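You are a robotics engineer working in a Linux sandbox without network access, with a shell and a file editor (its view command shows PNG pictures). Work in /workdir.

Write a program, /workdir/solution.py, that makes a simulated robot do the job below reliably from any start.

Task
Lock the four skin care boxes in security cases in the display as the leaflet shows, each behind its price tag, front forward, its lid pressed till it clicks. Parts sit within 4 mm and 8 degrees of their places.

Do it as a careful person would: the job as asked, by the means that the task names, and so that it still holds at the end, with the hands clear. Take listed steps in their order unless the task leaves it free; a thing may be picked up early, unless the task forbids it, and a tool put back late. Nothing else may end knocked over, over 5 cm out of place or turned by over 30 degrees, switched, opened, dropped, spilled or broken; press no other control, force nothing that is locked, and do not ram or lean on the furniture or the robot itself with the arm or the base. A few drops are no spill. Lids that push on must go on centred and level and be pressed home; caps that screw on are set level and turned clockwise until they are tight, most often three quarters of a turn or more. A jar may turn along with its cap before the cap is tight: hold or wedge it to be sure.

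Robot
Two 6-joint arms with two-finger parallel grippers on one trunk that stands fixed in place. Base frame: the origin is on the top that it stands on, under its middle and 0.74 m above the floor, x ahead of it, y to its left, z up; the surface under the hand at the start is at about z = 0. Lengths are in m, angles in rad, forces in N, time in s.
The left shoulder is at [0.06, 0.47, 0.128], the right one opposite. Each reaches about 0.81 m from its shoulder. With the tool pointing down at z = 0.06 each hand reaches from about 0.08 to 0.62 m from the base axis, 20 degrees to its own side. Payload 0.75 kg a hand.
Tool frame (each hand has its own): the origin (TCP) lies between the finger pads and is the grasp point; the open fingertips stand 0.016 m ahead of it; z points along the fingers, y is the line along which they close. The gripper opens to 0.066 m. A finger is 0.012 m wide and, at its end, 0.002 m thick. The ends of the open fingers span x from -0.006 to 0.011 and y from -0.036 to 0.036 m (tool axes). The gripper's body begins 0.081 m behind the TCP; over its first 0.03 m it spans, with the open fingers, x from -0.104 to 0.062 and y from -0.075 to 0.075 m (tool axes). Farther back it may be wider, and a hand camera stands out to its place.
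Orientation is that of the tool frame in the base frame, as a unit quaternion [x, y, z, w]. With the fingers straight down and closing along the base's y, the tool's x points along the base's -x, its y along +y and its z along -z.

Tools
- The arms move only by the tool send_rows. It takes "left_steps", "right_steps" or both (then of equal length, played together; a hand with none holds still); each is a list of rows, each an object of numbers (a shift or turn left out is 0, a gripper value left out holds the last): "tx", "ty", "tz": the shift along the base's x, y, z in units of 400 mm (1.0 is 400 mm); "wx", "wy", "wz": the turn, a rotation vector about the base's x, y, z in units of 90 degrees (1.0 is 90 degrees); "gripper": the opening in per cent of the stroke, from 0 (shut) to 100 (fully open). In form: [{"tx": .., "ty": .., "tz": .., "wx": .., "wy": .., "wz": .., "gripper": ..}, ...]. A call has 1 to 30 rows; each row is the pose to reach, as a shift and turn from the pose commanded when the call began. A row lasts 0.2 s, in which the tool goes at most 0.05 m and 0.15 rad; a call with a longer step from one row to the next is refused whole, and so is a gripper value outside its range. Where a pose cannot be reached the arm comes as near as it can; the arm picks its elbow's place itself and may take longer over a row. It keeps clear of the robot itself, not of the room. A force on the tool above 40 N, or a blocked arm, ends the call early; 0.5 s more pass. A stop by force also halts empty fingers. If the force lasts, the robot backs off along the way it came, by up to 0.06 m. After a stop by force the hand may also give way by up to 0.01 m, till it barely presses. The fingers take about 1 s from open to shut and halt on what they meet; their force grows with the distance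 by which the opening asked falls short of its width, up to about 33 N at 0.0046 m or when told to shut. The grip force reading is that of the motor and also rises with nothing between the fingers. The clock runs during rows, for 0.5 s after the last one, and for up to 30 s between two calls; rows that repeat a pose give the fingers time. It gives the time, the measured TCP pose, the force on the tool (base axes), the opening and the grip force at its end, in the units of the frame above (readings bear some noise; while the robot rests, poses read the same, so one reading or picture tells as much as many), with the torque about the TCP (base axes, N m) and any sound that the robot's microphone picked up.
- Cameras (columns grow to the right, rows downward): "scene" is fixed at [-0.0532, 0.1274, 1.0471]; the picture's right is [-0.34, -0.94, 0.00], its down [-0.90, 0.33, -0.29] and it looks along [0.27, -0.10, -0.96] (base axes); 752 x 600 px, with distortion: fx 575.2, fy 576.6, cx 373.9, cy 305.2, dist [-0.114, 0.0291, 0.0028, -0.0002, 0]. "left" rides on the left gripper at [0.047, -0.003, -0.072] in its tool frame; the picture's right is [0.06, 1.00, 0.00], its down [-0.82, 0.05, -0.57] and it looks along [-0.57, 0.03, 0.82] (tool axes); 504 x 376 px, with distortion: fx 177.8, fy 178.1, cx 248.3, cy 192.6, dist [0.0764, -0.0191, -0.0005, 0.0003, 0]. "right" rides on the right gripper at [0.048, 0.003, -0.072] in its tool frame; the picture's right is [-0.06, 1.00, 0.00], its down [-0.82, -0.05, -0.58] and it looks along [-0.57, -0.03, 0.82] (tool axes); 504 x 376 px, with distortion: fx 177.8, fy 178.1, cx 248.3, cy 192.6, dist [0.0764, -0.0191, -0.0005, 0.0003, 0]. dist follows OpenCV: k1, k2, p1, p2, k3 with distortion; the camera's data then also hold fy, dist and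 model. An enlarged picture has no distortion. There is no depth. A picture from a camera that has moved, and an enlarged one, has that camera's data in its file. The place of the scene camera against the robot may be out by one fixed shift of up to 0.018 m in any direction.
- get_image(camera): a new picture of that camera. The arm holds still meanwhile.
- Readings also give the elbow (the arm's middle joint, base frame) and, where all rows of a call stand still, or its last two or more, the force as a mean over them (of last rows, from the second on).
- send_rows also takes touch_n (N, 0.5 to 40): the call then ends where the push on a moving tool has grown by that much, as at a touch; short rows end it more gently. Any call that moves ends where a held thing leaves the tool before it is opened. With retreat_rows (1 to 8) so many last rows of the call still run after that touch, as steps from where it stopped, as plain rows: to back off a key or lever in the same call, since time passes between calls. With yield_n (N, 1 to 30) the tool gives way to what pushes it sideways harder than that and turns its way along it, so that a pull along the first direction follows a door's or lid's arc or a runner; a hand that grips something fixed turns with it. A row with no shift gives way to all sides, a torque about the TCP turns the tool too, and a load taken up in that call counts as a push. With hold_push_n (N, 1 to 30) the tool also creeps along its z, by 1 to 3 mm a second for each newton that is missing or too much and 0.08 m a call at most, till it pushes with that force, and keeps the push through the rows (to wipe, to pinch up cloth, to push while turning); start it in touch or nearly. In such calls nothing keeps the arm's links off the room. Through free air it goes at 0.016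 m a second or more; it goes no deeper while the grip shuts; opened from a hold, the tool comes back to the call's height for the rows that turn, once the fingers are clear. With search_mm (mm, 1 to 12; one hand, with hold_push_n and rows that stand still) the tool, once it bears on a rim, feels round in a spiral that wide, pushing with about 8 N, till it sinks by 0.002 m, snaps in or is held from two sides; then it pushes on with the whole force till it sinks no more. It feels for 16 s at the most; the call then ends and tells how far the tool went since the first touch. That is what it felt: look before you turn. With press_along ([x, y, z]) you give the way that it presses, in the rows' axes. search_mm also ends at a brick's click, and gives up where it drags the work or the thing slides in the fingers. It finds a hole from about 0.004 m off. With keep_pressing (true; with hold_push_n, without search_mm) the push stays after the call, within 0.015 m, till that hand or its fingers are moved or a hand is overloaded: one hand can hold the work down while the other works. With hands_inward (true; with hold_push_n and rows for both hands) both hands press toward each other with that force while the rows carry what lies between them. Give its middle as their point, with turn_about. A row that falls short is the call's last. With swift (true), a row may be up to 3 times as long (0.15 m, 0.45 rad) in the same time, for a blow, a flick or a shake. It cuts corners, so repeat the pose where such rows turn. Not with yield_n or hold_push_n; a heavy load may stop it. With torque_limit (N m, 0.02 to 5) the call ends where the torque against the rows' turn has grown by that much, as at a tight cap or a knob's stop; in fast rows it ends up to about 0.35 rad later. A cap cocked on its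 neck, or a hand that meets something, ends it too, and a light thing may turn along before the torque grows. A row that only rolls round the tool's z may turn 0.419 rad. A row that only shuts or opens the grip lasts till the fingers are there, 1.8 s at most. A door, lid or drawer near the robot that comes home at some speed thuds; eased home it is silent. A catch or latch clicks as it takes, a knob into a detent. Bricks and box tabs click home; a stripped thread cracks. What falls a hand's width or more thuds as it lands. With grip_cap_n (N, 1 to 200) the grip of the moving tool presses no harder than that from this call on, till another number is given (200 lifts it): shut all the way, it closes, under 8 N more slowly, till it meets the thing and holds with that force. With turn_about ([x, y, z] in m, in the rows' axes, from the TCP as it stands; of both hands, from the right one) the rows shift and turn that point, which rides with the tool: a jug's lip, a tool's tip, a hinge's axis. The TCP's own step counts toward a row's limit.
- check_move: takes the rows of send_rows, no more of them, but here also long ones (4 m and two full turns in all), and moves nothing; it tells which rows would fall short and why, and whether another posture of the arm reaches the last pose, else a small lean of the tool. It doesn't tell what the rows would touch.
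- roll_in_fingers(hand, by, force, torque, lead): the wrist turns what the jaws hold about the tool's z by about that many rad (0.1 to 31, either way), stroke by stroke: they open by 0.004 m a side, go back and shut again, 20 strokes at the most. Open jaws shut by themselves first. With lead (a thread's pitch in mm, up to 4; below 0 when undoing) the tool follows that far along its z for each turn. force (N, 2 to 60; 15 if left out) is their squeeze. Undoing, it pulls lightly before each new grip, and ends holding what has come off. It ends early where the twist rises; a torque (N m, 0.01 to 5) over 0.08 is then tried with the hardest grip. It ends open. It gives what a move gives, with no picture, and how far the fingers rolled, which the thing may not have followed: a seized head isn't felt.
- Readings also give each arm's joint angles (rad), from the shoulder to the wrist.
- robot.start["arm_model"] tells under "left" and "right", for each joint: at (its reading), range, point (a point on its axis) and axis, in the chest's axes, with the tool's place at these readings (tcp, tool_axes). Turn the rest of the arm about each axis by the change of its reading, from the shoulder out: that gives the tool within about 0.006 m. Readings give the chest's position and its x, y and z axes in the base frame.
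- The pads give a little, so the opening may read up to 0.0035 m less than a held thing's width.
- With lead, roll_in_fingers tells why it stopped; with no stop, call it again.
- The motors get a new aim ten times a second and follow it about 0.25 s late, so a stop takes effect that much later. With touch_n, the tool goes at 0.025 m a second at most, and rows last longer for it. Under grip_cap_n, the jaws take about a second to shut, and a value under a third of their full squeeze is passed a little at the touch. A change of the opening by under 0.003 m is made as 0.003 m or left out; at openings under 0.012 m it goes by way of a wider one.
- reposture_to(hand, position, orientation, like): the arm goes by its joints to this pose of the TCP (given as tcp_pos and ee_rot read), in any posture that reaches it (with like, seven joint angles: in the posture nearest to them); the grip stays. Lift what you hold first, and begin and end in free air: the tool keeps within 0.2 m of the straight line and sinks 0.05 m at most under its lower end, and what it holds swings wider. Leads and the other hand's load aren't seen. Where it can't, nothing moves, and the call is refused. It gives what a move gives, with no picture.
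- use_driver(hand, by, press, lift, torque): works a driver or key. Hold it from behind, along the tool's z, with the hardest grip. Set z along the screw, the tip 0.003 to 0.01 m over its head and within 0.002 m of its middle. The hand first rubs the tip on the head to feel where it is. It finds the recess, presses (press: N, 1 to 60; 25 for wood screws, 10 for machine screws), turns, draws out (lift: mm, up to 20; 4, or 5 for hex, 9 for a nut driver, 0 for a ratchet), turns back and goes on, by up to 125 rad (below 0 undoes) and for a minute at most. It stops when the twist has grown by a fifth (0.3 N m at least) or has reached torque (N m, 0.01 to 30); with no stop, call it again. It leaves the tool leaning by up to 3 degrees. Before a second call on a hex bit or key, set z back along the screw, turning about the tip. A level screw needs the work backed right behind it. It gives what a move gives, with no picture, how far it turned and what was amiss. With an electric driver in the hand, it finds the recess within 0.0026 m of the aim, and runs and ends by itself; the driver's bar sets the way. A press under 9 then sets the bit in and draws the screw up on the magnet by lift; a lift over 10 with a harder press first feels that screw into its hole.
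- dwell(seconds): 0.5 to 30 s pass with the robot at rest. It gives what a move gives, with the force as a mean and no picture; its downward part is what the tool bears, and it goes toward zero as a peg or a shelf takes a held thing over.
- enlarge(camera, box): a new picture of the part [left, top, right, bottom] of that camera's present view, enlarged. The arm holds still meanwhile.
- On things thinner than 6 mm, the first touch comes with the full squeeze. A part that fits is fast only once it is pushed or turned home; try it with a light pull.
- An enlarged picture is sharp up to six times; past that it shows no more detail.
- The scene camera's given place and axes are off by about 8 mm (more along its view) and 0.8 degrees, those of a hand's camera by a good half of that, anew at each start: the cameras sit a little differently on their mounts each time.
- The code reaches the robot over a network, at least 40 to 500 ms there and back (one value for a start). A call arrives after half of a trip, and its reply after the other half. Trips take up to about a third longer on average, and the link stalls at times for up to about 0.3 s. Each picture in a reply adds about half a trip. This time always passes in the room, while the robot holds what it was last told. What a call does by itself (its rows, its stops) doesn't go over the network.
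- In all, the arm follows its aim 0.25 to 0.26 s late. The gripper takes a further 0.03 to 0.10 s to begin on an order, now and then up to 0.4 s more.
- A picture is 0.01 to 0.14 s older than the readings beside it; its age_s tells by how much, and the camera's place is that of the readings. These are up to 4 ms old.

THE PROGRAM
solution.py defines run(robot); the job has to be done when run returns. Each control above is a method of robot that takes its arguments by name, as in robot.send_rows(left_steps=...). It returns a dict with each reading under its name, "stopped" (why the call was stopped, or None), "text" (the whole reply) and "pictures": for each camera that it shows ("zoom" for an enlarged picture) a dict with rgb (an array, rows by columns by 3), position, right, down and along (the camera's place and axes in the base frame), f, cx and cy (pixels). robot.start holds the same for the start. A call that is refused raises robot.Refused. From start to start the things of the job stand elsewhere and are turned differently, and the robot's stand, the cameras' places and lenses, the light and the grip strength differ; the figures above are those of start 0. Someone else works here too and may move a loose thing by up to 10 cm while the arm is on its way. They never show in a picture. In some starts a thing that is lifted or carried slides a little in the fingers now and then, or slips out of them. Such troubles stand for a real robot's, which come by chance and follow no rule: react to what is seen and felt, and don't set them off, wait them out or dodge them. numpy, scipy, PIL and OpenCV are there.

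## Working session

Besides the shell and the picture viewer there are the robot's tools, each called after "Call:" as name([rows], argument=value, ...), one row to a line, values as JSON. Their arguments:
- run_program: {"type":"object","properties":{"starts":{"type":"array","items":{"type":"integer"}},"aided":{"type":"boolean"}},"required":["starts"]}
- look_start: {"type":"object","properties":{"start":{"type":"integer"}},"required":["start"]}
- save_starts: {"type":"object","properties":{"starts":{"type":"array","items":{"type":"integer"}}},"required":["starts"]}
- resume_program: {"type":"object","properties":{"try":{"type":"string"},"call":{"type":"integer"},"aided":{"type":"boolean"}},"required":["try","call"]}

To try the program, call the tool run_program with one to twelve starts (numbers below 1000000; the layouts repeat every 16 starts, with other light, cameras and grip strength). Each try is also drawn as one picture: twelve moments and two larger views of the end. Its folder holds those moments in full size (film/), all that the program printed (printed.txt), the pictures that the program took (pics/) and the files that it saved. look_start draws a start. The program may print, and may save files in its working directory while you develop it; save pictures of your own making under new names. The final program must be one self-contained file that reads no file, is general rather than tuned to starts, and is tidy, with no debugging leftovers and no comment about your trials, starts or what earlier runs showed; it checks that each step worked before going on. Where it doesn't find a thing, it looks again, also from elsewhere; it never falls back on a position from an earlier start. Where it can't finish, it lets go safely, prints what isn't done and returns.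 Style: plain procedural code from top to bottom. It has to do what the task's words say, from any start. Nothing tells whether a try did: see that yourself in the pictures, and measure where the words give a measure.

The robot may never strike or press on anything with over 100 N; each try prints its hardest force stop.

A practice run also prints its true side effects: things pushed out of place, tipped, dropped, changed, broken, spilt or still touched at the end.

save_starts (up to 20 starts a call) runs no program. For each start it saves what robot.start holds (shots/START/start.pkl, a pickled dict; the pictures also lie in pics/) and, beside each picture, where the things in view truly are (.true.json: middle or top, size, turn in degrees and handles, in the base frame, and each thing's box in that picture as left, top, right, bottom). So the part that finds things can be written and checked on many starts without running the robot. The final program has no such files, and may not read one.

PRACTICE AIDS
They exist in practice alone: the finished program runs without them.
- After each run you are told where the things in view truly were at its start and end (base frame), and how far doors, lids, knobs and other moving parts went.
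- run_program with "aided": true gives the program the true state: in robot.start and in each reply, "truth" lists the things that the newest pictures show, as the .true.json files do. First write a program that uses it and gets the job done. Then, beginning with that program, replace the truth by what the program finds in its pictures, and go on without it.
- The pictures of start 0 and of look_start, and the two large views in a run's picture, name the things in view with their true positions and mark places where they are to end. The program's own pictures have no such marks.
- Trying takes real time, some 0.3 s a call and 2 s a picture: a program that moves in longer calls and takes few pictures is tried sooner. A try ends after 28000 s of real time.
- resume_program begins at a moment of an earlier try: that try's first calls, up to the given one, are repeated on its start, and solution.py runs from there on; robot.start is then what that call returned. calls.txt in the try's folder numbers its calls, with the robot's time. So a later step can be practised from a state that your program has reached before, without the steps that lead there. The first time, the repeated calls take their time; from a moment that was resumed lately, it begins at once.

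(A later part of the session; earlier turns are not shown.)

Call:
run_program(starts=[126,135,136,137,138,139,140,141,142,143,144,145], aided=true)

```text
start 126: the program ran to its end; ended at 2585 s after 1304 calls; force stops 0; side effects: none; picture: runs/041_start126/film.png
truly, at the start (base frame, m): tall security case middle [0.279, 0.293, 0.043], turned -75.0 degrees; serum box middle [0.043, -0.187, 0.049], turned -111.0 degrees; wide security case middle [0.285, 0.131, 0.025], turned 52.0 degrees; night cream box middle [0.23, -0.367, 0.031], turned -106.0 degrees; wide security case middle [0.324, -0.15, 0.025], turned -77.0 degrees; day cream box middle [0.304, 0.024, 0.031], turned -75.0 degrees; tall security case middle [0.256, -0.251, 0.043], turned -98.0 degrees; sun fluid box middle [0.369, 0.295, 0.049], turned 120.0 degrees; tall lock lid middle [0.197, 0.184, 0.017], turned -103.0 degrees; wide lock lid middle [0.096, 0.286, 0.017], turned -70.0 degrees; wide lock lid middle [0.052, -0.327, 0.017], turned -76.0 degrees; tall lock lid middle [0.285, -0.474, 0.017], turned -113.0 degrees; security case leaflet middle [0.518, -0.087, 0.133], turned -79.0 degrees
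truly, at the end (base frame, m): tall security case middle [0.165, 0.077, 0.051], turned 180.0 degrees; serum box middle [0.166, 0.077, 0.061], turned -89.0 degrees; wide security case middle [0.165, 0.003, 0.033], turned -90.0 degrees; night cream box middle [0.165, 0.004, 0.043], turned -91.0 degrees; wide security case middle [0.164, -0.083, 0.033], turned -90.0 degrees; day cream box middle [0.165, -0.082, 0.043], turned -90.0 degrees; tall security case middle [0.165, -0.15, 0.055], turned 90.0 degrees; sun fluid box middle [0.164, -0.143, 0.063], turned -90.0 degrees; tall lock lid middle [0.165, 0.077, 0.103], turned 90.0 degrees; wide lock lid middle [0.165, 0.003, 0.067], turned -91.0 degrees; wide lock lid middle [0.339, -0.18, 0.017], turned -90.0 degrees; tall lock lid middle [0.285, -0.474, 0.017], turned -113.0 degrees; shelf divider middle [0.235, -0.9, 0.037], turned -90.0 degrees; shelf divider middle [0.235, -0.942, 0.037], turned -90.0 degrees; shelf divider middle [0.235, -0.984, 0.037], turned -90.0 degrees
CRASH , hand, commands + commands[-1:], opening)
  File "solution.py", line 994, in send
    reply = job["reply"] = job["robot"].send_rows(**{hand + "_steps": rows})
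  File "solution.py", line 2163, in call
    if s.n-s.asked>LIMIT or s.asked>1500: raise RuntimeError('call limit')
RuntimeError: call limit
11 troubles ['the left arm fell short: injected: the held thing left the t', 'the right arm fell short: injected: the held thing left the ', 'the wide lid slid in the fingers', 'it is not seen which way round the sun fluid is']

start 135: the program ran to its end; ended at 748 s after 470 calls; force stops 0; side effects: none; picture: runs/041_start135/film.png
truly, at the start (base frame, m): tall security case middle [0.359, 0.42, 0.043], turned -54.0 degrees; serum box middle [0.171, -0.152, 0.049], turned 128.0 degrees; wide security case middle [0.346, 0.31, 0.025], turned -94.0 degrees; night cream box middle [0.327, -0.279, 0.031], turned -97.0 degrees; wide security case middle [0.361, -0.072, 0.025], turned -119.0 degrees; day cream box middle [0.385, 0.14, 0.031], turned -92.0 degrees; tall security case middle [0.377, -0.178, 0.043], turned -94.0 degrees; sun fluid box middle [0.329, 0.489, 0.049], turned -89.0 degrees; tall lock lid middle [0.125, 0.249, 0.017], turned -94.0 degrees; wide lock lid middle [0.267, 0.389, 0.017], turned -87.0 degrees; wide lock lid middle [0.165, -0.28, 0.017], turned -86.0 degrees; tall lock lid middle [0.419, -0.346, 0.017], turned -81.0 degrees; security case leaflet middle [0.589, 0.034, 0.133], turned -109.0 degrees
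truly, at the end (base frame, m): tall security case middle [0.264, 0.178, 0.051], turned 90.0 degrees; serum box middle [0.265, 0.179, 0.061], turned -90.0 degrees; wide security case middle [0.265, 0.105, 0.033], turned -90.0 degrees; night cream box middle [0.266, 0.104, 0.043], turned -90.0 degrees; wide security case middle [0.265, 0.016, 0.033], turned -90.0 degrees; day cream box middle [0.265, 0.016, 0.043], turned -90.0 degrees; tall security case middle [0.265, -0.057, 0.051], turned 0.0 degrees; sun fluid box middle [0.264, -0.057, 0.061], turned -89.0 degrees; tall lock lid middle [0.264, 0.178, 0.103], turned 90.0 degrees; wide lock lid middle [0.265, 0.105, 0.067], turned -90.0 degrees; wide lock lid middle [0.265, 0.016, 0.067], turned -90.0 degrees; tall lock lid middle [0.265, -0.057, 0.103], turned 0.0 degrees; shelf divider middle [0.335, -0.8, 0.037], turned -90.0 degrees; shelf divider middle [0.335, -0.842, 0.037], turned -90.0 degrees; shelf divider middle [0.335, -0.884, 0.037], turned -90.0 degrees; shelf ticket middle [0.26, -0.972, 0.03], turned -90.0 degrees
All four boxes are locked in their cases.
4 troubles ['the left arm fell short: stopped in row 13 (left hand): the ', 'the wide case is not seen where it was', 'the left arm fell short: injected: the held thing left the t', 'the left arm fell short: injected: the held thing left the t']

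start 136: the program ran to its end; ended at 648 s after 525 calls; force stops 0; side effects: none; picture: runs/041_start136/film.png
truly, at the start (base frame, m): tall security case middle [0.334, 0.414, 0.043], turned -83.0 degrees; serum box middle [0.292, -0.212, 0.049], turned -82.0 degrees; wide security case middle [0.345, 0.315, 0.025], turned -106.0 degrees; night cream box middle [0.416, -0.283, 0.031], turned -86.0 degrees; wide security case middle [0.379, -0.039, 0.025], turned 44.0 degrees; day cream box middle [0.348, 0.09, 0.031], turned -91.0 degrees; tall security case middle [0.417, -0.195, 0.043], turned 154.0 degrees; sun fluid box middle [0.397, 0.465, 0.049], turned 128.0 degrees; tall lock lid middle [0.266, 0.315, 0.017], turned -91.0 degrees; wide lock lid middle [0.144, 0.295, 0.017], turned 66.0 degrees; wide lock lid middle [0.123, -0.157, 0.017], turned -84.0 degrees; tall lock lid middle [0.328, -0.279, 0.017], turned -100.0 degrees; security case leaflet middle [0.594, 0.172, 0.133], turned -71.0 degrees
truly, at the end (base frame, m): tall security case middle [0.265, 0.176, 0.051], turned 180.0 degrees; serum box middle [0.266, 0.176, 0.061], turned -90.0 degrees; wide security case middle [0.265, 0.105, 0.033], turned 90.0 degrees; night cream box middle [0.265, 0.104, 0.043], turned -90.0 degrees; wide security case middle [0.266, 0.015, 0.033], turned -90.0 degrees; day cream box middle [0.265, 0.016, 0.043], turned -90.0 degrees; tall security case middle [0.266, -0.058, 0.051], turned 0.0 degrees; sun fluid box middle [0.266, -0.058, 0.061], turned -89.0 degrees; tall lock lid middle [0.265, 0.176, 0.103], turned 180.0 degrees; wide lock lid middle [0.265, 0.105, 0.067], turned 90.0 degrees; wide lock lid middle [0.266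, 0.015, 0.067], turned 90.0 degrees; tall lock lid middle [0.266, -0.058, 0.103], turned -90.0 degrees; shelf divider middle [0.335, -0.8, 0.037], turned -90.0 degrees; shelf divider middle [0.335, -0.842, 0.037], turned -90.0 degrees; shelf divider middle [0.335, -0.884, 0.037], turned -90.0 degrees; shelf ticket middle [0.26, -0.972, 0.03], turned -90.0 degrees
All four boxes are locked in their cases.
4 troubles ['the left arm fell short: injected: the held thing left the t', 'the left arm fell short: injected: the held thing left the t', 'the left arm fell short: stopped in row 5 (left hand): the h', 'the tall lid is not seen where it was']

start 137: the program ran to its end; ended at 676 s after 503 calls; force stops 0; side effects: none; picture: runs/041_start137/film.png
truly, at the start (base frame, m): tall security case middle [0.323, 0.335, 0.043], turned -83.0 degrees; serum box middle [0.22, -0.285, 0.049], turned -78.0 degrees; wide security case middle [0.39, 0.202, 0.025], turned 12.0 degrees; night cream box middle [0.366, -0.352, 0.031], turned -109.0 degrees; wide security case middle [0.388, -0.135, 0.025], turned 45.0 degrees; day cream box middle [0.396, 0.013, 0.031], turned -119.0 degrees; tall security case middle [0.355, -0.261, 0.043], turned -123.0 degrees; sun fluid box middle [0.481, 0.351, 0.049], turned -19.0 degrees; tall lock lid middle [0.361, 0.114, 0.017], turned -98.0 degrees; wide lock lid middle [0.138, 0.3, 0.017], turned -67.0 degrees; wide lock lid middle [0.144, -0.268, 0.017], turned -76.0 degrees; tall lock lid middle [0.233, -0.4, 0.017], turned -34.0 degrees; security case leaflet middle [0.579, -0.033, 0.133], turned -79.0 degrees
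truly, at the end (base frame, m): tall security case middle [0.265, 0.077, 0.051], turned -91.0 degrees; serum box middle [0.264, 0.076, 0.061], turned -91.0 degrees; wide security case middle [0.264, 0.004, 0.033], turned 90.0 degrees; night cream box middle [0.264, 0.004, 0.043], turned -90.0 degrees; wide security case middle [0.266, -0.083, 0.033], turned 90.0 degrees; day cream box middle [0.266, -0.084, 0.043], turned -90.0 degrees; tall security case middle [0.265, -0.157, 0.051], turned -180.0 degrees; sun fluid box middle [0.265, -0.157, 0.061], turned -89.0 degrees; tall lock lid middle [0.265, 0.077, 0.103], turned 179.0 degrees; wide lock lid middle [0.266, -0.083, 0.067], turned -90.0 degrees; wide lock lid middle [0.264, 0.004, 0.067], turned -90.0 degrees; tall lock lid middle [0.265, -0.157, 0.103], turned -180.0 degrees; shelf divider middle [0.335, -0.9, 0.037], turned -90.0 degrees; shelf divider middle [0.335, -0.942, 0.037], turned -90.0 degrees; shelf divider middle [0.335, -0.984, 0.037], turned -90.0 degrees
All four boxes are locked in their cases.
1 troubles ['the right arm fell short: injected: the held thing left the ']

start 138: the program ran to its end; ended at 4 s after 3 calls; force stops 0; side effects: none; picture: runs/041_start138/film.png
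truly, at the start (base frame, m): tall security case middle [0.301, 0.38, 0.043], turned -60.0 degrees; serum box middle [0.094, -0.137, 0.049], turned -152.0 degrees; wide security case middle [0.33, 0.213, 0.025], turned -1.0 degrees; night cream box middle [0.351, -0.337, 0.031], turned 85.0 degrees; wide security case middle [0.319, -0.086, 0.025], turned -61.0 degrees; day cream box middle [0.311, 0.094, 0.031], turned 128.0 degrees; tall security case middle [0.272, -0.234, 0.043], turned -100.0 degrees; sun fluid box middle [0.369, 0.318, 0.049], turned -123.0 degrees; tall lock lid middle [0.225, 0.25, 0.017], turned -89.0 degrees; wide lock lid middle [0.222, 0.383, 0.017], turned -76.0 degrees; wide lock lid middle [0.12, -0.276, 0.017], turned -112.0 degrees; tall lock lid middle [0.252, -0.305, 0.017], turned -4.0 degrees; security case leaflet middle [0.504, 0.017, 0.133], turned -94.0 degrees
truly, at the end (base frame, m): tall security case middle [0.301, 0.38, 0.043], turned -60.0 degrees; serum box middle [0.094, -0.137, 0.049], turned -152.0 degrees; wide security case middle [0.33, 0.213, 0.025], turned -1.0 degrees; night cream box middle [0.351, -0.337, 0.031], turned 85.0 degrees; wide security case middle [0.319, -0.086, 0.025], turned -61.0 degrees; day cream box middle [0.311, 0.094, 0.031], turned 128.0 degrees; tall security case middle [0.272, -0.234, 0.043], turned -100.0 degrees; sun fluid box middle [0.369, 0.318, 0.049], turned -123.0 degrees; tall lock lid middle [0.225, 0.25, 0.017], turned -89.0 degrees; wide lock lid middle [0.222, 0.383, 0.017], turned -76.0 degrees; wide lock lid middle [0.12, -0.276, 0.017], turned -112.0 degrees; tall lock lid middle [0.252, -0.305, 0.017], turned -4.0 degrees; security case leaflet middle [0.504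, 0.017, 0.133], turned -94.0 degrees
CRASH 2, 0).tolist())
  File "solution.py", line 2172, in call
    r=getattr(s._r,name)(**kw)
Refused: it found no way there; nothing moved
0 troubles []

start 139: the program ran to its end; ended at 612 s after 502 calls; force stops 0; side effects: none; picture: runs/041_start139/film.png
truly, at the start (base frame, m): tall security case middle [0.318, 0.291, 0.043], turned -87.0 degrees; serum box middle [0.094, -0.238, 0.049], turned -74.0 degrees; wide security case middle [0.32, 0.211, 0.025], turned 22.0 degrees; night cream box middle [0.272, -0.31, 0.031], turned -90.0 degrees; wide security case middle [0.307, -0.114, 0.025], turned -99.0 degrees; day cream box middle [0.321, 0.074, 0.031], turned 39.0 degrees; tall security case middle [0.329, -0.199, 0.043], turned -68.0 degrees; sun fluid box middle [0.324, 0.414, 0.049], turned -87.0 degrees; tall lock lid middle [0.064, 0.16, 0.017], turned 98.0 degrees; wide lock lid middle [0.24, 0.402, 0.017], turned -105.0 degrees; wide lock lid middle [0.191, -0.278, 0.017], turned -53.0 degrees; tall lock lid middle [0.301, -0.417, 0.017], turned -144.0 degrees; security case leaflet middle [0.52, -0.06, 0.133], turned -91.0 degrees
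truly, at the end (base frame, m): tall security case middle [0.215, 0.127, 0.051], turned -90.0 degrees; serum box middle [0.216, 0.127, 0.061], turned -91.0 degrees; wide security case middle [0.215, 0.054, 0.033], turned -90.0 degrees; night cream box middle [0.216, 0.053, 0.043], turned -90.0 degrees; wide security case middle [0.216, -0.035, 0.033], turned -90.0 degrees; day cream box middle [0.217, -0.035, 0.043], turned -90.0 degrees; tall security case middle [0.215, -0.108, 0.051], turned 90.0 degrees; sun fluid box middle [0.214, -0.108, 0.061], turned -91.0 degrees; tall lock lid middle [0.215, 0.127, 0.103], turned 89.0 degrees; wide lock lid middle [0.215, 0.054, 0.067], turned 90.0 degrees; wide lock lid middle [0.216, -0.035, 0.067], turned -90.0 degrees; tall lock lid middle [0.215, -0.108, 0.103], turned 180.0 degrees; shelf ticket middle [0.21, -1.022, 0.03], turned -90.0 degrees; shelf divider middle [0.285, -0.85, 0.037], turned -90.0 degrees; shelf divider middle [0.285, -0.892, 0.037], turned -90.0 degrees; shelf divider middle [0.285, -0.934, 0.037], turned -90.0 degrees
All four boxes are locked in their cases.
2 troubles ['the left arm fell short: injected: the held thing left the t', 'the right arm fell short: injected: the held thing left the ']

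start 140: the program ran to its end; ended at 850 s after 613 calls; force stops 0; side effects: none; picture: runs/041_start140/film.png
truly, at the start (base frame, m): tall security case middle [0.286, 0.268, 0.043], turned -79.0 degrees; serum box middle [0.112, -0.152, 0.049], turned -68.0 degrees; wide security case middle [0.315, 0.18, 0.025], turned -78.0 degrees; night cream box middle [0.355, -0.401, 0.031], turned -79.0 degrees; wide security case middle [0.355, -0.04, 0.025], turned -99.0 degrees; day cream box middle [0.38, 0.063, 0.031], turned 149.0 degrees; tall security case middle [0.405, -0.183, 0.043], turned -130.0 degrees; sun fluid box middle [0.254, 0.421, 0.049], turned -102.0 degrees; tall lock lid middle [0.072, 0.139, 0.017], turned 43.0 degrees; wide lock lid middle [0.125, 0.328, 0.017], turned -79.0 degrees; wide lock lid middle [0.185, -0.268, 0.017], turned -120.0 degrees; tall lock lid middle [0.234, -0.438, 0.017], turned 76.0 degrees; security case leaflet middle [0.585, -0.049, 0.133], turned -86.0 degrees
truly, at the end (base frame, m): tall security case middle [0.215, 0.076, 0.051], turned -90.0 degrees; serum box middle [0.216, 0.075, 0.061], turned -90.0 degrees; wide security case middle [0.216, 0.003, 0.033], turned 89.0 degrees; wide security case middle [0.216, -0.085, 0.033], turned 90.0 degrees; day cream box middle [0.215, -0.084, 0.043], turned -90.0 degrees; tall security case middle [0.215, -0.158, 0.051], turned 180.0 degrees; sun fluid box middle [0.216, -0.157, 0.061], turned -90.0 degrees; tall lock lid middle [0.215, 0.076, 0.103], turned -90.0 degrees; wide lock lid middle [0.216, 0.003, 0.067], turned -91.0 degrees; wide lock lid middle [0.216, -0.085, 0.067], turned 90.0 degrees; tall lock lid middle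 [0.215, -0.158, 0.103], turned 0.0 degrees; shelf divider middle [0.285, -0.9, 0.037], turned -90.0 degrees; shelf divider middle [0.285, -0.942, 0.037], turned -90.0 degrees; shelf divider middle [0.285, -0.984, 0.037], turned -90.0 degrees
All four boxes are locked in their cases.
2 troubles ['the wide lid slid in the fingers', 'the right arm fell short: injected: the held thing left the ']

start 141: the program ran to its end; ended at 581 s after 674 calls; force stops 0; side effects: none; picture: runs/041_start141/film.png
truly, at the start (base frame, m): tall security case middle [0.358, 0.318, 0.043], turned -88.0 degrees; serum box middle [0.128, -0.228, 0.049], turned -105.0 degrees; wide security case middle [0.366, 0.174, 0.025], turned 38.0 degrees; night cream box middle [0.426, -0.361, 0.031], turned -71.0 degrees; wide security case middle [0.387, -0.088, 0.025], turned -17.0 degrees; day cream box middle [0.376, 0.035, 0.031], turned -115.0 degrees; tall security case middle [0.384, -0.287, 0.043], turned -81.0 degrees; sun fluid box middle [0.436, 0.293, 0.049], turned -54.0 degrees; tall lock lid middle [0.148, 0.161, 0.017], turned -71.0 degrees; wide lock lid middle [0.193, 0.311, 0.017], turned -83.0 degrees; wide lock lid middle [0.248, -0.396, 0.017], turned -119.0 degrees; tall lock lid middle [0.339, -0.438, 0.017], turned -129.0 degrees; security case leaflet middle [0.586, -0.101, 0.133], turned -86.0 degrees
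truly, at the end (base frame, m): tall security case middle [0.265, 0.077, 0.051], turned 180.0 degrees; serum box middle [0.264, 0.076, 0.061], turned -90.0 degrees; wide security case middle [0.264, 0.005, 0.033], turned -90.0 degrees; wide security case middle [0.266, -0.084, 0.033], turned 90.0 degrees; day cream box middle [0.266, -0.085, 0.043], turned -90.0 degrees; tall security case middle [0.264, -0.158, 0.051], turned -90.0 degrees; sun fluid box middle [0.263, -0.158, 0.061], turned -90.0 degrees; tall lock lid middle [0.265, 0.077, 0.103], turned 180.0 degrees; wide lock lid middle [0.264, 0.005, 0.067], turned -90.0 degrees; wide lock lid middle [0.266, -0.084, 0.067], turned -90.0 degrees; tall lock lid middle [0.264, -0.158, 0.103], turned -180.0 degrees; shelf divider middle [0.335, -0.9, 0.037], turned -90.0 degrees; shelf divider middle [0.335, -0.942, 0.037], turned -90.0 degrees; shelf divider middle [0.335, -0.984, 0.037], turned -90.0 degrees
All four boxes are locked in their cases.
2 troubles ['the right arm fell short: injected: the held thing left the ', 'the right arm fell short: injected: the held thing left the ']

start 142: the program ran to its end; ended at 584 s after 575 calls; force stops 0; side effects: none; picture: runs/041_start142/film.png
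truly, at the start (base frame, m): tall security case middle [0.279, 0.293, 0.043], turned -75.0 degrees; serum box middle [0.043, -0.187, 0.049], turned -111.0 degrees; wide security case middle [0.285, 0.131, 0.025], turned 52.0 degrees; night cream box middle [0.23, -0.367, 0.031], turned -106.0 degrees; wide security case middle [0.324, -0.15, 0.025], turned -77.0 degrees; day cream box middle [0.304, 0.024, 0.031], turned -75.0 degrees; tall security case middle [0.256, -0.251, 0.043], turned -98.0 degrees; sun fluid box middle [0.369, 0.295, 0.049], turned 120.0 degrees; tall lock lid middle [0.197, 0.184, 0.017], turned -103.0 degrees; wide lock lid middle [0.096, 0.286, 0.017], turned -70.0 degrees; wide lock lid middle [0.052, -0.327, 0.017], turned -76.0 degrees; tall lock lid middle [0.285, -0.474, 0.017], turned -113.0 degrees; security case leaflet middle [0.518, -0.087, 0.133], turned -79.0 degrees
truly, at the end (base frame, m): tall security case middle [0.165, 0.077, 0.051], turned 179.0 degrees; serum box middle [0.166, 0.075, 0.061], turned -91.0 degrees; wide security case middle [0.165, -0.085, 0.033], turned -90.0 degrees; night cream box middle [0.167, 0.004, 0.043], turned -90.0 degrees; wide security case middle [0.166, 0.004, 0.033], turned -90.0 degrees; day cream box middle [0.165, -0.084, 0.043], turned -90.0 degrees; tall security case middle [0.166, -0.158, 0.051], turned -180.0 degrees; sun fluid box middle [0.165, -0.158, 0.061], turned -90.0 degrees; tall lock lid middle [0.165, 0.077, 0.103], turned 89.0 degrees; wide lock lid middle [0.166, 0.004, 0.067], turned -90.0 degrees; wide lock lid middle [0.165, -0.085, 0.067], turned -90.0 degrees; tall lock lid middle [0.166, -0.158, 0.103], turned 0.0 degrees; shelf divider middle [0.235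, -0.9, 0.037], turned -90.0 degrees; shelf divider middle [0.235, -0.942, 0.037], turned -90.0 degrees; shelf divider middle [0.235, -0.984, 0.037], turned -90.0 degrees
All four boxes are locked in their cases.
3 troubles ['the left arm fell short: injected: the held thing left the t', 'the wide lid is not seen in the fingers and over its place', 'the wide lid is not seen in the fingers and over its place']

start 143: the program ran to its end; ended at 771 s after 600 calls; force stops 0; side effects: none; picture: runs/041_start143/film.png
truly, at the start (base frame, m): tall security case middle [0.467, 0.302, 0.043], turned -45.0 degrees; serum box middle [0.219, -0.17, 0.049], turned -69.0 degrees; wide security case middle [0.461, 0.217, 0.025], turned -100.0 degrees; night cream box middle [0.408, -0.298, 0.031], turned -90.0 degrees; wide security case middle [0.386, -0.065, 0.025], turned -93.0 degrees; day cream box middle [0.384, 0.15, 0.031], turned -111.0 degrees; tall security case middle [0.333, -0.2, 0.043], turned -112.0 degrees; sun fluid box middle [0.451, 0.467, 0.049], turned -52.0 degrees; tall lock lid middle [0.172, 0.27, 0.017], turned -89.0 degrees; wide lock lid middle [0.233, 0.428, 0.017], turned -160.0 degrees; wide lock lid middle [0.175, -0.319, 0.017], turned -57.0 degrees; tall lock lid middle [0.219, -0.415, 0.017], turned -101.0 degrees; security case leaflet middle [0.553, -0.063, 0.133], turned -88.0 degrees
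truly, at the end (base frame, m): tall security case middle [0.264, 0.178, 0.051], turned -90.0 degrees; serum box middle [0.263, 0.178, 0.061], turned -90.0 degrees; wide security case middle [0.264, 0.105, 0.033], turned -90.0 degrees; night cream box middle [0.265, 0.104, 0.043], turned -90.0 degrees; wide security case middle [0.264, 0.017, 0.033], turned -90.0 degrees; day cream box middle [0.264, 0.016, 0.043], turned -90.0 degrees; tall security case middle [0.264, -0.057, 0.051], turned 0.0 degrees; sun fluid box middle [0.265, -0.056, 0.061], turned -90.0 degrees; tall lock lid middle [0.264, 0.178, 0.103], turned -90.0 degrees; wide lock lid middle [0.264, 0.105, 0.067], turned -90.0 degrees; wide lock lid middle [0.264, 0.017, 0.067], turned 90.0 degrees; tall lock lid middle [0.264, -0.057, 0.103], turned 0.0 degrees; shelf divider middle [0.335, -0.8, 0.037], turned -90.0 degrees; shelf divider middle [0.335, -0.842, 0.037], turned -90.0 degrees; shelf divider middle [0.335, -0.884, 0.037], turned -90.0 degrees; shelf ticket middle [0.26, -0.972, 0.03], turned -90.0 degrees
All four boxes are locked in their cases.
3 troubles ['the left arm fell short: injected: the held thing left the t', 'it is not seen which way round the day cream is', 'the left arm fell short: injected: the held thing left the t']

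start 144: the program ran to its end; ended at 769 s after 495 calls; force stops 0; side effects: none; picture: runs/041_start144/film.png
truly, at the start (base frame, m): tall security case middle [0.379, 0.322, 0.043], turned -42.0 degrees; serum box middle [0.135, -0.181, 0.049], turned -103.0 degrees; wide security case middle [0.374, 0.198, 0.025], turned -44.0 degrees; night cream box middle [0.425, -0.262, 0.031], turned -73.0 degrees; wide security case middle [0.389, -0.042, 0.025], turned -119.0 degrees; day cream box middle [0.337, 0.099, 0.031], turned 111.0 degrees; tall security case middle [0.242, -0.235, 0.043], turned -109.0 degrees; sun fluid box middle [0.276, 0.419, 0.049], turned 160.0 degrees; tall lock lid middle [0.068, 0.194, 0.017], turned -19.0 degrees; wide lock lid middle [0.203, 0.341, 0.017], turned -88.0 degrees; wide lock lid middle [0.069, -0.291, 0.017], turned -51.0 degrees; tall lock lid middle [0.27, -0.435, 0.017], turned -136.0 degrees; security case leaflet middle [0.576, 0.099, 0.133], turned -89.0 degrees
truly, at the end (base frame, m): tall security case middle [0.214, 0.128, 0.051], turned -90.0 degrees; serum box middle [0.215, 0.127, 0.061], turned -90.0 degrees; wide security case middle [0.215, -0.034, 0.033], turned -90.0 degrees; night cream box middle [0.215, 0.054, 0.043], turned -90.0 degrees; wide security case middle [0.215, 0.055, 0.033], turned -90.0 degrees; day cream box middle [0.214, -0.034, 0.043], turned -90.0 degrees; tall security case middle [0.214, -0.108, 0.051], turned 1.0 degrees; sun fluid box middle [0.214, -0.106, 0.061], turned -89.0 degrees; tall lock lid middle [0.214, 0.128, 0.103], turned 180.0 degrees; wide lock lid middle [0.215, 0.055, 0.067], turned 90.0 degrees; wide lock lid middle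 [0.215, -0.034, 0.067], turned -90.0 degrees; tall lock lid middle [0.214, -0.108, 0.103], turned 1.0 degrees; shelf ticket middle [0.21, -1.022, 0.03], turned -90.0 degrees; shelf divider middle [0.285, -0.85, 0.037], turned -90.0 degrees; shelf divider middle [0.285, -0.892, 0.037], turned -90.0 degrees; shelf divider middle [0.285, -0.934, 0.037], turned -90.0 degrees
All four boxes are locked in their cases.
4 troubles ['the left arm fell short: injected: the held thing left the t', 'the tall case is not seen where it was set down', 'the right arm fell short: injected: the held thing left the ', 'the wide lid is not seen where it was']

start 145: the program ran to its end; ended at 1153 s after 772 calls; force stops 0; side effects: none; picture: runs/041_start145/film.png
truly, at the start (base frame, m): tall security case middle [0.339, 0.383, 0.043], turned 133.0 degrees; serum box middle [0.115, -0.245, 0.049], turned -80.0 degrees; wide security case middle [0.407, 0.199, 0.025], turned -114.0 degrees; night cream box middle [0.299, -0.35, 0.031], turned -92.0 degrees; wide security case middle [0.328, -0.074, 0.025], turned -75.0 degrees; day cream box middle [0.33, 0.059, 0.031], turned -172.0 degrees; tall security case middle [0.223, -0.211, 0.043], turned -120.0 degrees; sun fluid box middle [0.395, 0.309, 0.049], turned -42.0 degrees; tall lock lid middle [0.302, 0.136, 0.017], turned -81.0 degrees; wide lock lid middle [0.117, 0.225, 0.017], turned -99.0 degrees; wide lock lid middle [0.077, -0.326, 0.017], turned -71.0 degrees; tall lock lid middle [0.279, -0.44, 0.017], turned 43.0 degrees; security case leaflet middle [0.537, -0.127, 0.133], turned -71.0 degrees; shelf divider middle [0.285, -0.85, 0.037], turned -90.0 degrees
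truly, at the end (base frame, m): tall security case middle [0.214, 0.126, 0.051], turned 90.0 degrees; serum box middle [0.213, 0.126, 0.061], turned -90.0 degrees; wide security case middle [0.214, 0.053, 0.033], turned 90.0 degrees; wide security case middle [0.214, -0.035, 0.033], turned -90.0 degrees; day cream box middle [0.213, -0.034, 0.043], turned -90.0 degrees; tall security case middle [0.299, -0.24, 0.021], turned 0.0 degrees; sun fluid box middle [0.395, 0.309, 0.049], turned -42.0 degrees; tall lock lid middle [0.214, 0.126, 0.103], turned 180.0 degrees; wide lock lid middle [0.214, 0.053, 0.067], turned 89.0 degrees; wide lock lid middle [0.214, -0.035, 0.067], turned -90.0 degrees; tall lock lid middle [0.279, -0.44, 0.017], turned 43.0 degrees; shelf divider middle [0.285, -0.85, 0.037], turned -90.0 degrees; shelf divider middle [0.285, -0.892, 0.037], turned -90.0 degrees; shelf divider middle [0.285, -0.934, 0.037], turned -90.0 degrees; shelf ticket middle [0.21, -1.022, 0.03], turned -90.0 degrees; shelf ticket middle [0.26, -1.022, 0.03], turned -90.0 degrees
Not done: the tall case is not in its place behind the sun fluid tag.
Not done: the sun fluid is not in its place behind the sun fluid tag.
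Not done: the tall lid is not in its place behind the sun fluid tag.
14 troubles ['the wide case is not seen where it was', 'the right arm fell short: injected: the held thing left the ', 'the tall case is not seen where it was', 'the tall case is not seen where it was']
```

```bash
cd /workdir; grep -n -B8 -A3 "wide lid slid" runs/041_start126/log.txt | cut -c1-260 | head -30; cat runs/041_start138/log.txt | cut -c1-200; cat runs/041_start138/calls.txt; grep -v "VISIT" runs/041_start145/log.txt | grep -n -A50 "INJECT" | cut -c1-230 | head -90
```

```text
143-  PUT slot 1 [  0.5  -0.5   0.1 |-0.00  0.00 -0.75]
144-PICK #456 t=463 wide lid [ 0.052 -0.329  0.017] right tilt 10 cost 1.5 slot 2 
145-  L083 #461 t=488 r ok 0.1s arm[  1.0  -2.8  -2.2 |-0.22 -0.07  0.10] d:0.73/22 wl:0.91/78
146-  L084 #463 t=490 r ok 0.0s arm[ -0.0   0.3   0.7 |-0.08 -0.01  0.03] wl:0.88/71
147-  L085 #465 t=491 r ok 0.0s arm[  0.2  -0.1   0.0 |-0.02  0.10  0.02] wl:0.86/69
148-  gripped 53.4 force 28
149-  SLID 0.5s [  0.3  -0.0   1.4 | 0.71 -43.93 -0.29]
150-  L086 #468 t=499 r ok 0.8s arm[ -0.5   1.3   0.2 | 0.08 -0.13 -0.17] inhand[  0.3  -0.0   1.4 | 0.72 -43.95 -0.29] goal[ -3.1   7.6  47.9 |46.52 -0.86  0.03] d:0.54/83 s:0.90/31 sf:0.03/14 wl:0.47/28 tl:1.00/13 wc:0.00/11 tc:1.00/14 *wl:0.91/69
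151:  TROUBLE the wide lid slid in the fingers
152-  L087 #471 t=503 r ok 0.3s arm[ -0.2  -0.6   0.4 | 0.08  0.11  0.08] inhand[ -0.0   0.0   0.0 |-0.01  0.07  0.02] goal[ -3.7   8.4  83.6 |46.69 -0.94 -0.02] d:0.64/80 s:0.90/25 sf:0.17/14 tl:0.97/13 wc:0.00/10 tc:0.15/13 tc:1.00/12 *wl:0.87/69
153-  L088 #481 t=510 r ok 0.6s arm[ -0.0   1.1   0.5 | 0.20 -0.01  0.03] inhand[  0.1   0.0   0.3 |-0.02  0.15 -0.18] goal[ -1.0  -2.0   9.8 |-0.69  0.12  0.27] d:0.50/46 dc:0.78/5 *wl:0.65/69
154-  L089 #485 t=517 r ok 0.3s arm[  0.2  -0.2  -0.5 | 0.16  0.09  0.00] d:0.35/60 dc:0.75/20 wl:0.97/20 tl:0.89/18 wl:0.94/77 wc:1.00/12
  REFUSED reposture_to it found no way there; nothing moved
Traceback (most recent call last):
  File "solution.py", line 2264, in run
    try: _run(R)
  File "solution.py", line 2120, in run
    job = begin(robot)
  File "solution.py", line 2031, in begin
    reposture(job, hand, berths(hand)[0])
  File "solution.py", line 965, in reposture
    job["reply"] = job["robot"].reposture_to(hand=hand, position=T[:3, 3].tolist(),
  File "solution.py", line 2172, in call
    r=getattr(s._r,name)(**kw)
Refused: it found no way there; nothing moved
1 3.1 s reposture_to
2 3.9 s reposture_to
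31:  INJECT drop in row 12 of 28
32-   #66 t=98 send_rows STOPPED injected: the held thing left the tool 
33-  TROUBLE the right arm fell short: injected: the held thing left the tool
34-  FITS2 tall case 4s m0.94 z5 t70a err[ 15  -4 -16]/90 | m0.89 z4 t70a err[ 13  -6 -17]/90 | m0.78 z21 t90 err[ 1 -1  0]/90
35-  L014 #82 t=121 r ok 0.1s arm[ -0.6  -1.3   0.7 |-0.20  0.11 -0.02] d:0.81/45 s:1.00/44 nc:0.92/41 dc:0.88/23 sf:0.93/23 wl:1.00/26 tc:0.56/15
36-    cross m0.94 z5 t70a err[ 15  -4 -16]/90 -> m0.61 z57 t90a err[ 0  0 36]/90
37-    cross m0.89 z4 t70a err[ 13  -6 -17]/90 -> m0.56 z56 t89a err[-4 -2 35]/90
38-    cross m0.78 z21 t90 err[ 1 -1  0]/90 -> m0.73 z42 t102a err[-1  0 21]/90
39-    cross m0.71 z5 t70a err[ 19  -1 -16]/90 -> m0.56 z24 t88a err[5 1 3]/90
40-    cross m0.68 z-6 t70a err[ 12 -11 -27]/90 -> m0.58 z23 t89a err[-1 -3  2]/90
41-    cross m0.67 z4 t70a err[ 21  -1 -17]/90 -> m0.51 z23 t89a err[7 3 2]/90
42-  FOUND tall case [ 0.297 -0.252  0.042] m0.73 z42 t102a err[-1  0 21]/90 slot None
43-SURVEY #83 5.3s d(216,10,13) s(115,-246,49) nc(300,-351,31) dc(331,59,30) sf(397,311,48) wl(117,225,17) tl(303,136,17) tl(279,-441,17) wl(77,-326,17) tc(339,387,43) wc(419,127,25) tc~(297,-252,42) wc(216,-34,33) []
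44-PICK #91 t=128 tall case [ 0.297 -0.252  0.042] right tilt 3 cost 4.2 DETOUR [ 0.3   -0.24   0.021] 
45-  L015 #93 t=136 r ok 0.1s arm[  1.7   0.1   0.9 | 0.27 -0.37 -0.48] nc:0.97/24 tl:0.88/5 tc:0.51/81
46-  TROUBLE the tall case is not seen where it was
47-  FITS3 tall case 5s m0.94 z4 t70a err[ 15  -4 -17]/90 | m0.90 z4 t70a err[ 13  -6 -17]/90 | m0.85 z5 t70a err[  7 -10 -16]/90
48-  L016 #106 t=157 r ok 0.1s arm[ -0.6  -0.5  -0.7 |-0.14  0.25  0.49] d:0.74/50 s:1.00/44 nc:0.92/42 dc:0.92/23 sf:1.00/19 tl:0.84/14 wl:1.00/26
49-    cross m0.94 z4 t70a err[ 15  -4 -17]/90 -> m0.61 z59 t89a err[ 1  0 38]/90
50-    cross m0.90 z4 t70a err[ 13  -6 -17]/90 -> m0.57 z55 t89a err[-3 -2 34]/90
51-    cross m0.85 z5 t70a err[  7 -10 -16]/90 -> m0.55 z59 t88a err[-6 -4 38]/90
52-    cross m0.82 z-22 t70a err[ 20 -13 -43]/90 -> m0.68 z23 t90a err[ 0 -3  2]/90
53-    cross m0.77 z21 t90 err[ 1 -1  0]/90 -> m0.70 z43 t102a err[-3 -2 22]/90
54-    cross m0.71 z5 t70a err[ 19  -1 -16]/90 -> m0.55 z23 t88a err[6 2 2]/90
55-  FOUND tall case [ 0.295 -0.254  0.043] m0.70 z43 t102a err[-3 -2 22]/90 slot None
56-SURVEY #107 6.4s d(216,10,13) s(115,-245,49) nc(300,-351,31) dc(331,60,30) sf(397,311,48) wl(117,225,17) tl(303,136,17) tl(279,-441,17) wl(77,-326,17) tc(339,387,43) wc(419,127,25) tc~(295,-254,43) wc(216,-34,33) []
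57-PICK #115 t=163 tall case [ 0.295 -0.254  0.043] right tilt 3 cost 4.1 DETOUR [ 0.3   -0.24   0.021] 
58-  L017 #117 t=172 r ok 0.2s arm[  0.9   0.2   1.4 | 0.26  0.85 -0.09] s:0.67/9 nc:0.98/27 tl:1.00/5 wl:0.62/8 tc:0.51/80
59-  TROUBLE the tall case is not seen where it was
60-  FITS4 tall case 5s m0.94 z5 t70a err[ 15  -4 -16]/90 | m0.89 z5 t70a err[ 12  -6 -16]/90 | m0.78 z5 t70a err[  5 -11 -16]/90
61-  L018 #130 t=192 r ok 0.1s arm[ -0.3  -0.3  -1.4 |-0.16 -0.33  0.11] d:0.71/41 s:1.00/42 nc:0.89/42 dc:0.87/23 sf:0.98/20 wl:0.90/21 wc:0.91/15
62-    cross m0.94 z5 t70a err[ 15  -4 -16]/90 -> m0.61 z57 t91a err[ 0  0 36]/90
63-    cross m0.89 z5 t70a err[ 12  -6 -16]/90 -> m0.77 z44 t101a err[-1 -2 23]/90
64-    cross m0.78 z5 t70a err[  5 -11 -16]/90 -> m0.49 z61 t86a err[-7 -5 40]/90
65-    cross m0.76 z21 t90 err[ 1 -1  0]/90 -> m0.69 z42 t103a err[-2 -1 21]/90
66-    cross m0.71 z5 t70a err[ 19  -1 -16]/90 -> m0.49 z59 t90a err[ 4  2 38]/90
67-    cross m0.58 z20 t105a err[ 4 -2 -1]/90 -> m0.47 z28 t95a err[2 0 7]/90
68-  FOUND tall case [ 0.297 -0.254  0.044] m0.77 z44 t101a err[-1 -2 23]/90 slot None
69-SURVEY #131 5.6s d(216,10,13) s(115,-246,49) nc(300,-352,31) dc(331,60,30) sf(397,311,48) wl(117,225,17) tl(303,136,17) tl(279,-441,17) wl(77,-326,17) tc(339,387,43) wc(420,129,26) tc~(297,-254,44) wc(216,-34,33) []
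70-PICK #139 t=199 tall case [ 0.297 -0.254  0.044] right tilt -11 cost 4.5 DETOUR [ 0.3   -0.24   0.021] 
71-  L019 #142 t=210 r ok 0.3s arm[ -1.0   1.0  -1.0 |-0.14 -0.08  0.02] d:0.64/154 dc:0.83/8 wl:0.80/17 tl:0.94/8 tc:0.28/77 wc:0.70/17
72-  TROUBLE the tall case is not seen where it was
73-  FITS5 tall case 5s m0.94 z5 t70a err[ 15  -4 -16]/90 | m0.89 z5 t70a err[ 13  -6 -16]/90 | m0.80 z5 t70a err[  7 -10 -16]/90
74-  L020 #155 t=232 r ok 0.1s arm[  0.7  -0.7   1.0 | 0.11 -0.01 -0.02] d:0.81/44 s:1.00/44 nc:0.89/42 dc:0.85/23 sf:1.00/23 wl:1.00/21 tc:0.55/15
75-    cross m0.94 z5 t70a err[ 15  -4 -16]/90 -> m0.61 z58 t90a err[ 0  0 37]/90
76-    cross m0.89 z5 t70a err[ 13  -6 -16]/90 -> m0.55 z54 t89a err[-3 -1 33]/90
77-    cross m0.80 z5 t70a err[  7 -10 -16]/90 -> m0.51 z60 t86a err[-7 -5 39]/90
78-    cross m0.77 z21 t90 err[ 1 -1  0]/90 -> m0.71 z21 t90 err[ 1 -1  0]/90
79-    cross m0.73 z5 t70a err[ 18  -2 -16]/90 -> m0.50 z59 t90a err[ 4  2 38]/90
80-    cross m0.61 z26 t90a err[0 1 5]/90 -> m0.62 z39 t102a err[ 0  0 18]/90
81-  FOUND tall case [ 0.299 -0.253  0.021] m0.71 z21 t90 err[ 1 -1  0]/90 slot None
--
88:  INJECT drop in row 0 of 3
89-   #169 t=257 send_rows STOPPED injected: the held thing left the tool 
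90-  TROUBLE the left arm fell short: injected: the held thing left the tool
91-  SLID 0.4s [  1.0  -0.1  22.5 | 0.27  0.20 -0.03]
92-  L024 #173 t=261 l ok 0.6s arm[ -0.1   0.5   0.6 | 0.09  0.01  0.01] inhand[  1.1  -0.1  22.5 | 0.27  0.29 -0.01] goal[  2.0  -0.1  58.3 |-0.06  0.23  0.05] d:0.70/248 s:0.81/29 dc:0.97/20 tl:1.00/58 wc:0.59/72 tc:0.54/40 wc:0
93-  L025 #202 t=272 l ok 0.2s arm[ -0.4  -0.9   0.4 | 0.15 -0.19  0.12] inhand[ -0.1   0.0   0.3 |-0.08 -0.01 -0.01] goal[  0.0  -0.1  14.7 | 0.27 -0.28  0.10] d:0.46/111 dc:1.00/31 sf:1.00/23 wl:1.00/60 tl:0.82/45 tc:0.56/41 wc:
94-  L026 #206 t=277 l ok 0.1s arm[ -0.0   0.3   0.1 |-0.09 -0.03 -0.10] d:0.49/137 dc:0.98/33 sf:1.00/25 wl:1.00/68 tl:0.86/43 tc:0.96/71 tc:0.55/39
95-  PUT slot None [  1.0   0.0   0.0 |-0.00 -0.00 -0.05]
96-SURVEY #215 0.2s d(216,10,13) s(115,-246,49) nc(300,-351,31) dc(331,60,30) sf(397,311,48) wl(117,226,17) tl(303,137,17) tl(279,-441,17) wl(77,-326,17) tc(281,240,43) wc(419,128,25) tc~(299,-256,21) wc(216,-33,33) []
97-PICK #215 t=287 tall case [0.281 0.24  0.043] left tilt -0 cost 0.0 slot 0 
98-  L027 #217 t=295 l ok 0.1s arm[  0.1   0.1  -0.3 | 0.02  0.08  0.20] d:0.52/158 dc:0.99/34 sf:0.96/27 wl:0.99/72 tl:0.87/42 tc:0.94/70 tc:0.58/39
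99-  L028 #219 t=297 l ok 0.3s arm[  0.2   0.1   0.1 |-0.15  0.09 -0.14] d:0.48/167 dc:1.00/35 wl:1.00/19 tl:0.79/51 tc:0.73/71 tc:0.51/30 wc:0.48/19
100-  gripped 41.4 force 31
101-  L029 #222 t=303 l ok 0.6s arm[  0.1   0.4  -0.4 | 0.01 -0.06 -0.06] inhand[  0.4   0.0  -0.5 |-0.17  0.41 -0.37] goal[  0.4   2.4  34.4 | 0.53 -0.13  0.20] d:0.69/270 s:0.76/29 nc:0.79/17 tl:0.97/69 wc:0.65/45 tc:0.57/45 wc:
102-  L030 #224 t=305 l ok 0.7s arm[ -0.2  -0.3   0.0 |-0.16  0.06  0.05] inhand[ -0.1  -0.0   0.0 | 0.08 -0.06  0.04] goal[ -0.3  -0.4  21.9 | 0.39 -0.06 -0.12] d:0.63/299 s:0.77/27 dc:0.96/20 tl:1.00/72 wc:0.54/29 tc:0.59/46 wc:
103-  L031 #226 t=308 l ok 0.7s arm[  0.0   0.0   0.0 | 0.02 -0.06 -0.00] inhand[  0.4   0.1  -0.2 |-0.11  0.40 -0.04] goal[ -0.3  -0.1  11.9 | 0.82 -0.08 -0.09] d:0.64/302 s:0.73/25 dc:0.90/18 tl:1.00/74 wc:0.51/23 tc:0.56/47 wc:
104-  L032 #230 t=314 l ok 0.1s arm[ -0.1   0.3   0.0 | 0.04  0.01 -0.03] d:0.76/301 s:0.77/32 tl:1.00/65 tc:1.00/36 wc:0.71/56 tc:0.57/43 wc:1.00/25
105-  PUT slot 0 [  0.2  -0.6   0.0 |-0.00  0.00 -0.34]
106-PICK #244 t=314 tall case [ 0.299 -0.257  0.022] right tilt 0 cost 3.9 DETOUR [ 0.3   -0.24   0.021] 
107-  L033 #248 t=333 r ok 0.3s arm[  0.4   0.2   0.2 |-0.07 -0.08  0.12] d:0.56/190 nc:1.00/22 wl:0.76/21 wl:0.92/9 tc:0.61/78 wc:0.60/22
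108-  L034 #250 t=335 r ok 0.2s arm[ -0.0  -0.3  -0.1 |-0.10 -0.05 -0.01] d:0.57/184 nc:1.00/17 tc:0.61/102
109-  gripped 41.4 force 31
110-  L035 #254 t=346 r ok 0.6s arm[ -0.7   0.2  -0.1 | 0.25 -0.13 -0.03] inhand[  0.1  -0.1   0.1 |-0.84  0.41  0.55] goal[ -0.9  -0.1  14.6 | 0.68 -0.89 -0.89] s:1.00/8 nc:0.97/34 tl:1.00/12 *tc:0.56/103
111-  L036 #258 t=352 r ok 0.1s arm[  0.1  -0.2   0.4 |-0.07  0.05 -0.06] s:1.00/27 nc:0.92/43 tl:1.00/21 wl:0.83/12 tc:0.68/78
112-  PUT slot None [  0.3  -0.5   0.0 | 0.00  0.00  0.14]
113-PICK #274 t=352 tall case [ 0.3   -0.241  0.021] right tilt -45 cost 5.7 DETOUR [ 0.24  -0.24   0.043] 
114-  L037 #276 t=360 r ok 0.2s arm[ -0.2   0.6  -0.7 |-0.16  0.17  0.02] s:0.75/4 nc:1.00/21 tl:0.96/8 wl:0.65/49 tc:0.50/53
115-  TROUBLE the tall case is not seen where it was
116-  FITS6 tall case 5s m0.76 z56 t101a err[-3  3 35]/90 | m0.65 z54 t101a err[ 0  3 33]/90 | m0.62 z21 t90 err[1 0 0]/90
117-  L038 #287 t=381 r ok 0.1s arm[  0.9  -0.7   0.3 | 0.24  0.15  0.16] d:0.74/74 s:1.00/51 nc:0.97/43 dc:0.87/23 sf:1.00/22 wl:1.00/23 wc:0.85/17
118-    cross m0.76 z56 t101a err[-3  3 35]/90 -> m0.73 z23 t91a err[ 5 -1  2]/90
119-    cross m0.65 z54 t101a err[ 0  3 33]/90 -> m0.66 z23 t91a err[ 4 -1  2]/90
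120-    cross m0.62 z21 t90 err[1 0 0]/90 -> m0.75 z21 t90 err[1 0 0]/90
121-    cross m0.51 z53 t101a err[-2  3 32]/90 -> m0.62 z23 t91a err[ 2 -1  2]/90
122-    cross m0.47 z52 t75a err[-1  1 31]/90 -> m0.39 z25 t87a err[ 4 -4  4]/90
123-    cross m0.36 z21 t90 err[1 0 0]/90 -> m0.43 z21 t90 err[ 3 -1  0]/90
124-  FOUND tall case [ 0.3   -0.24   0.021] m0.75 z21 t90 err[1 0 0]/90 slot None
125-SURVEY #288 6.0s d(216,10,13) s(115,-246,50) nc(300,-352,31) dc(331,60,30) sf(397,311,48) wl(117,226,17) tl(303,137,17) tl(280,-441,17) wl(77,-327,17) tc(216,127,51) wc(420,130,25) tc~(300,-240,21) wc(216,-33,33) []
```

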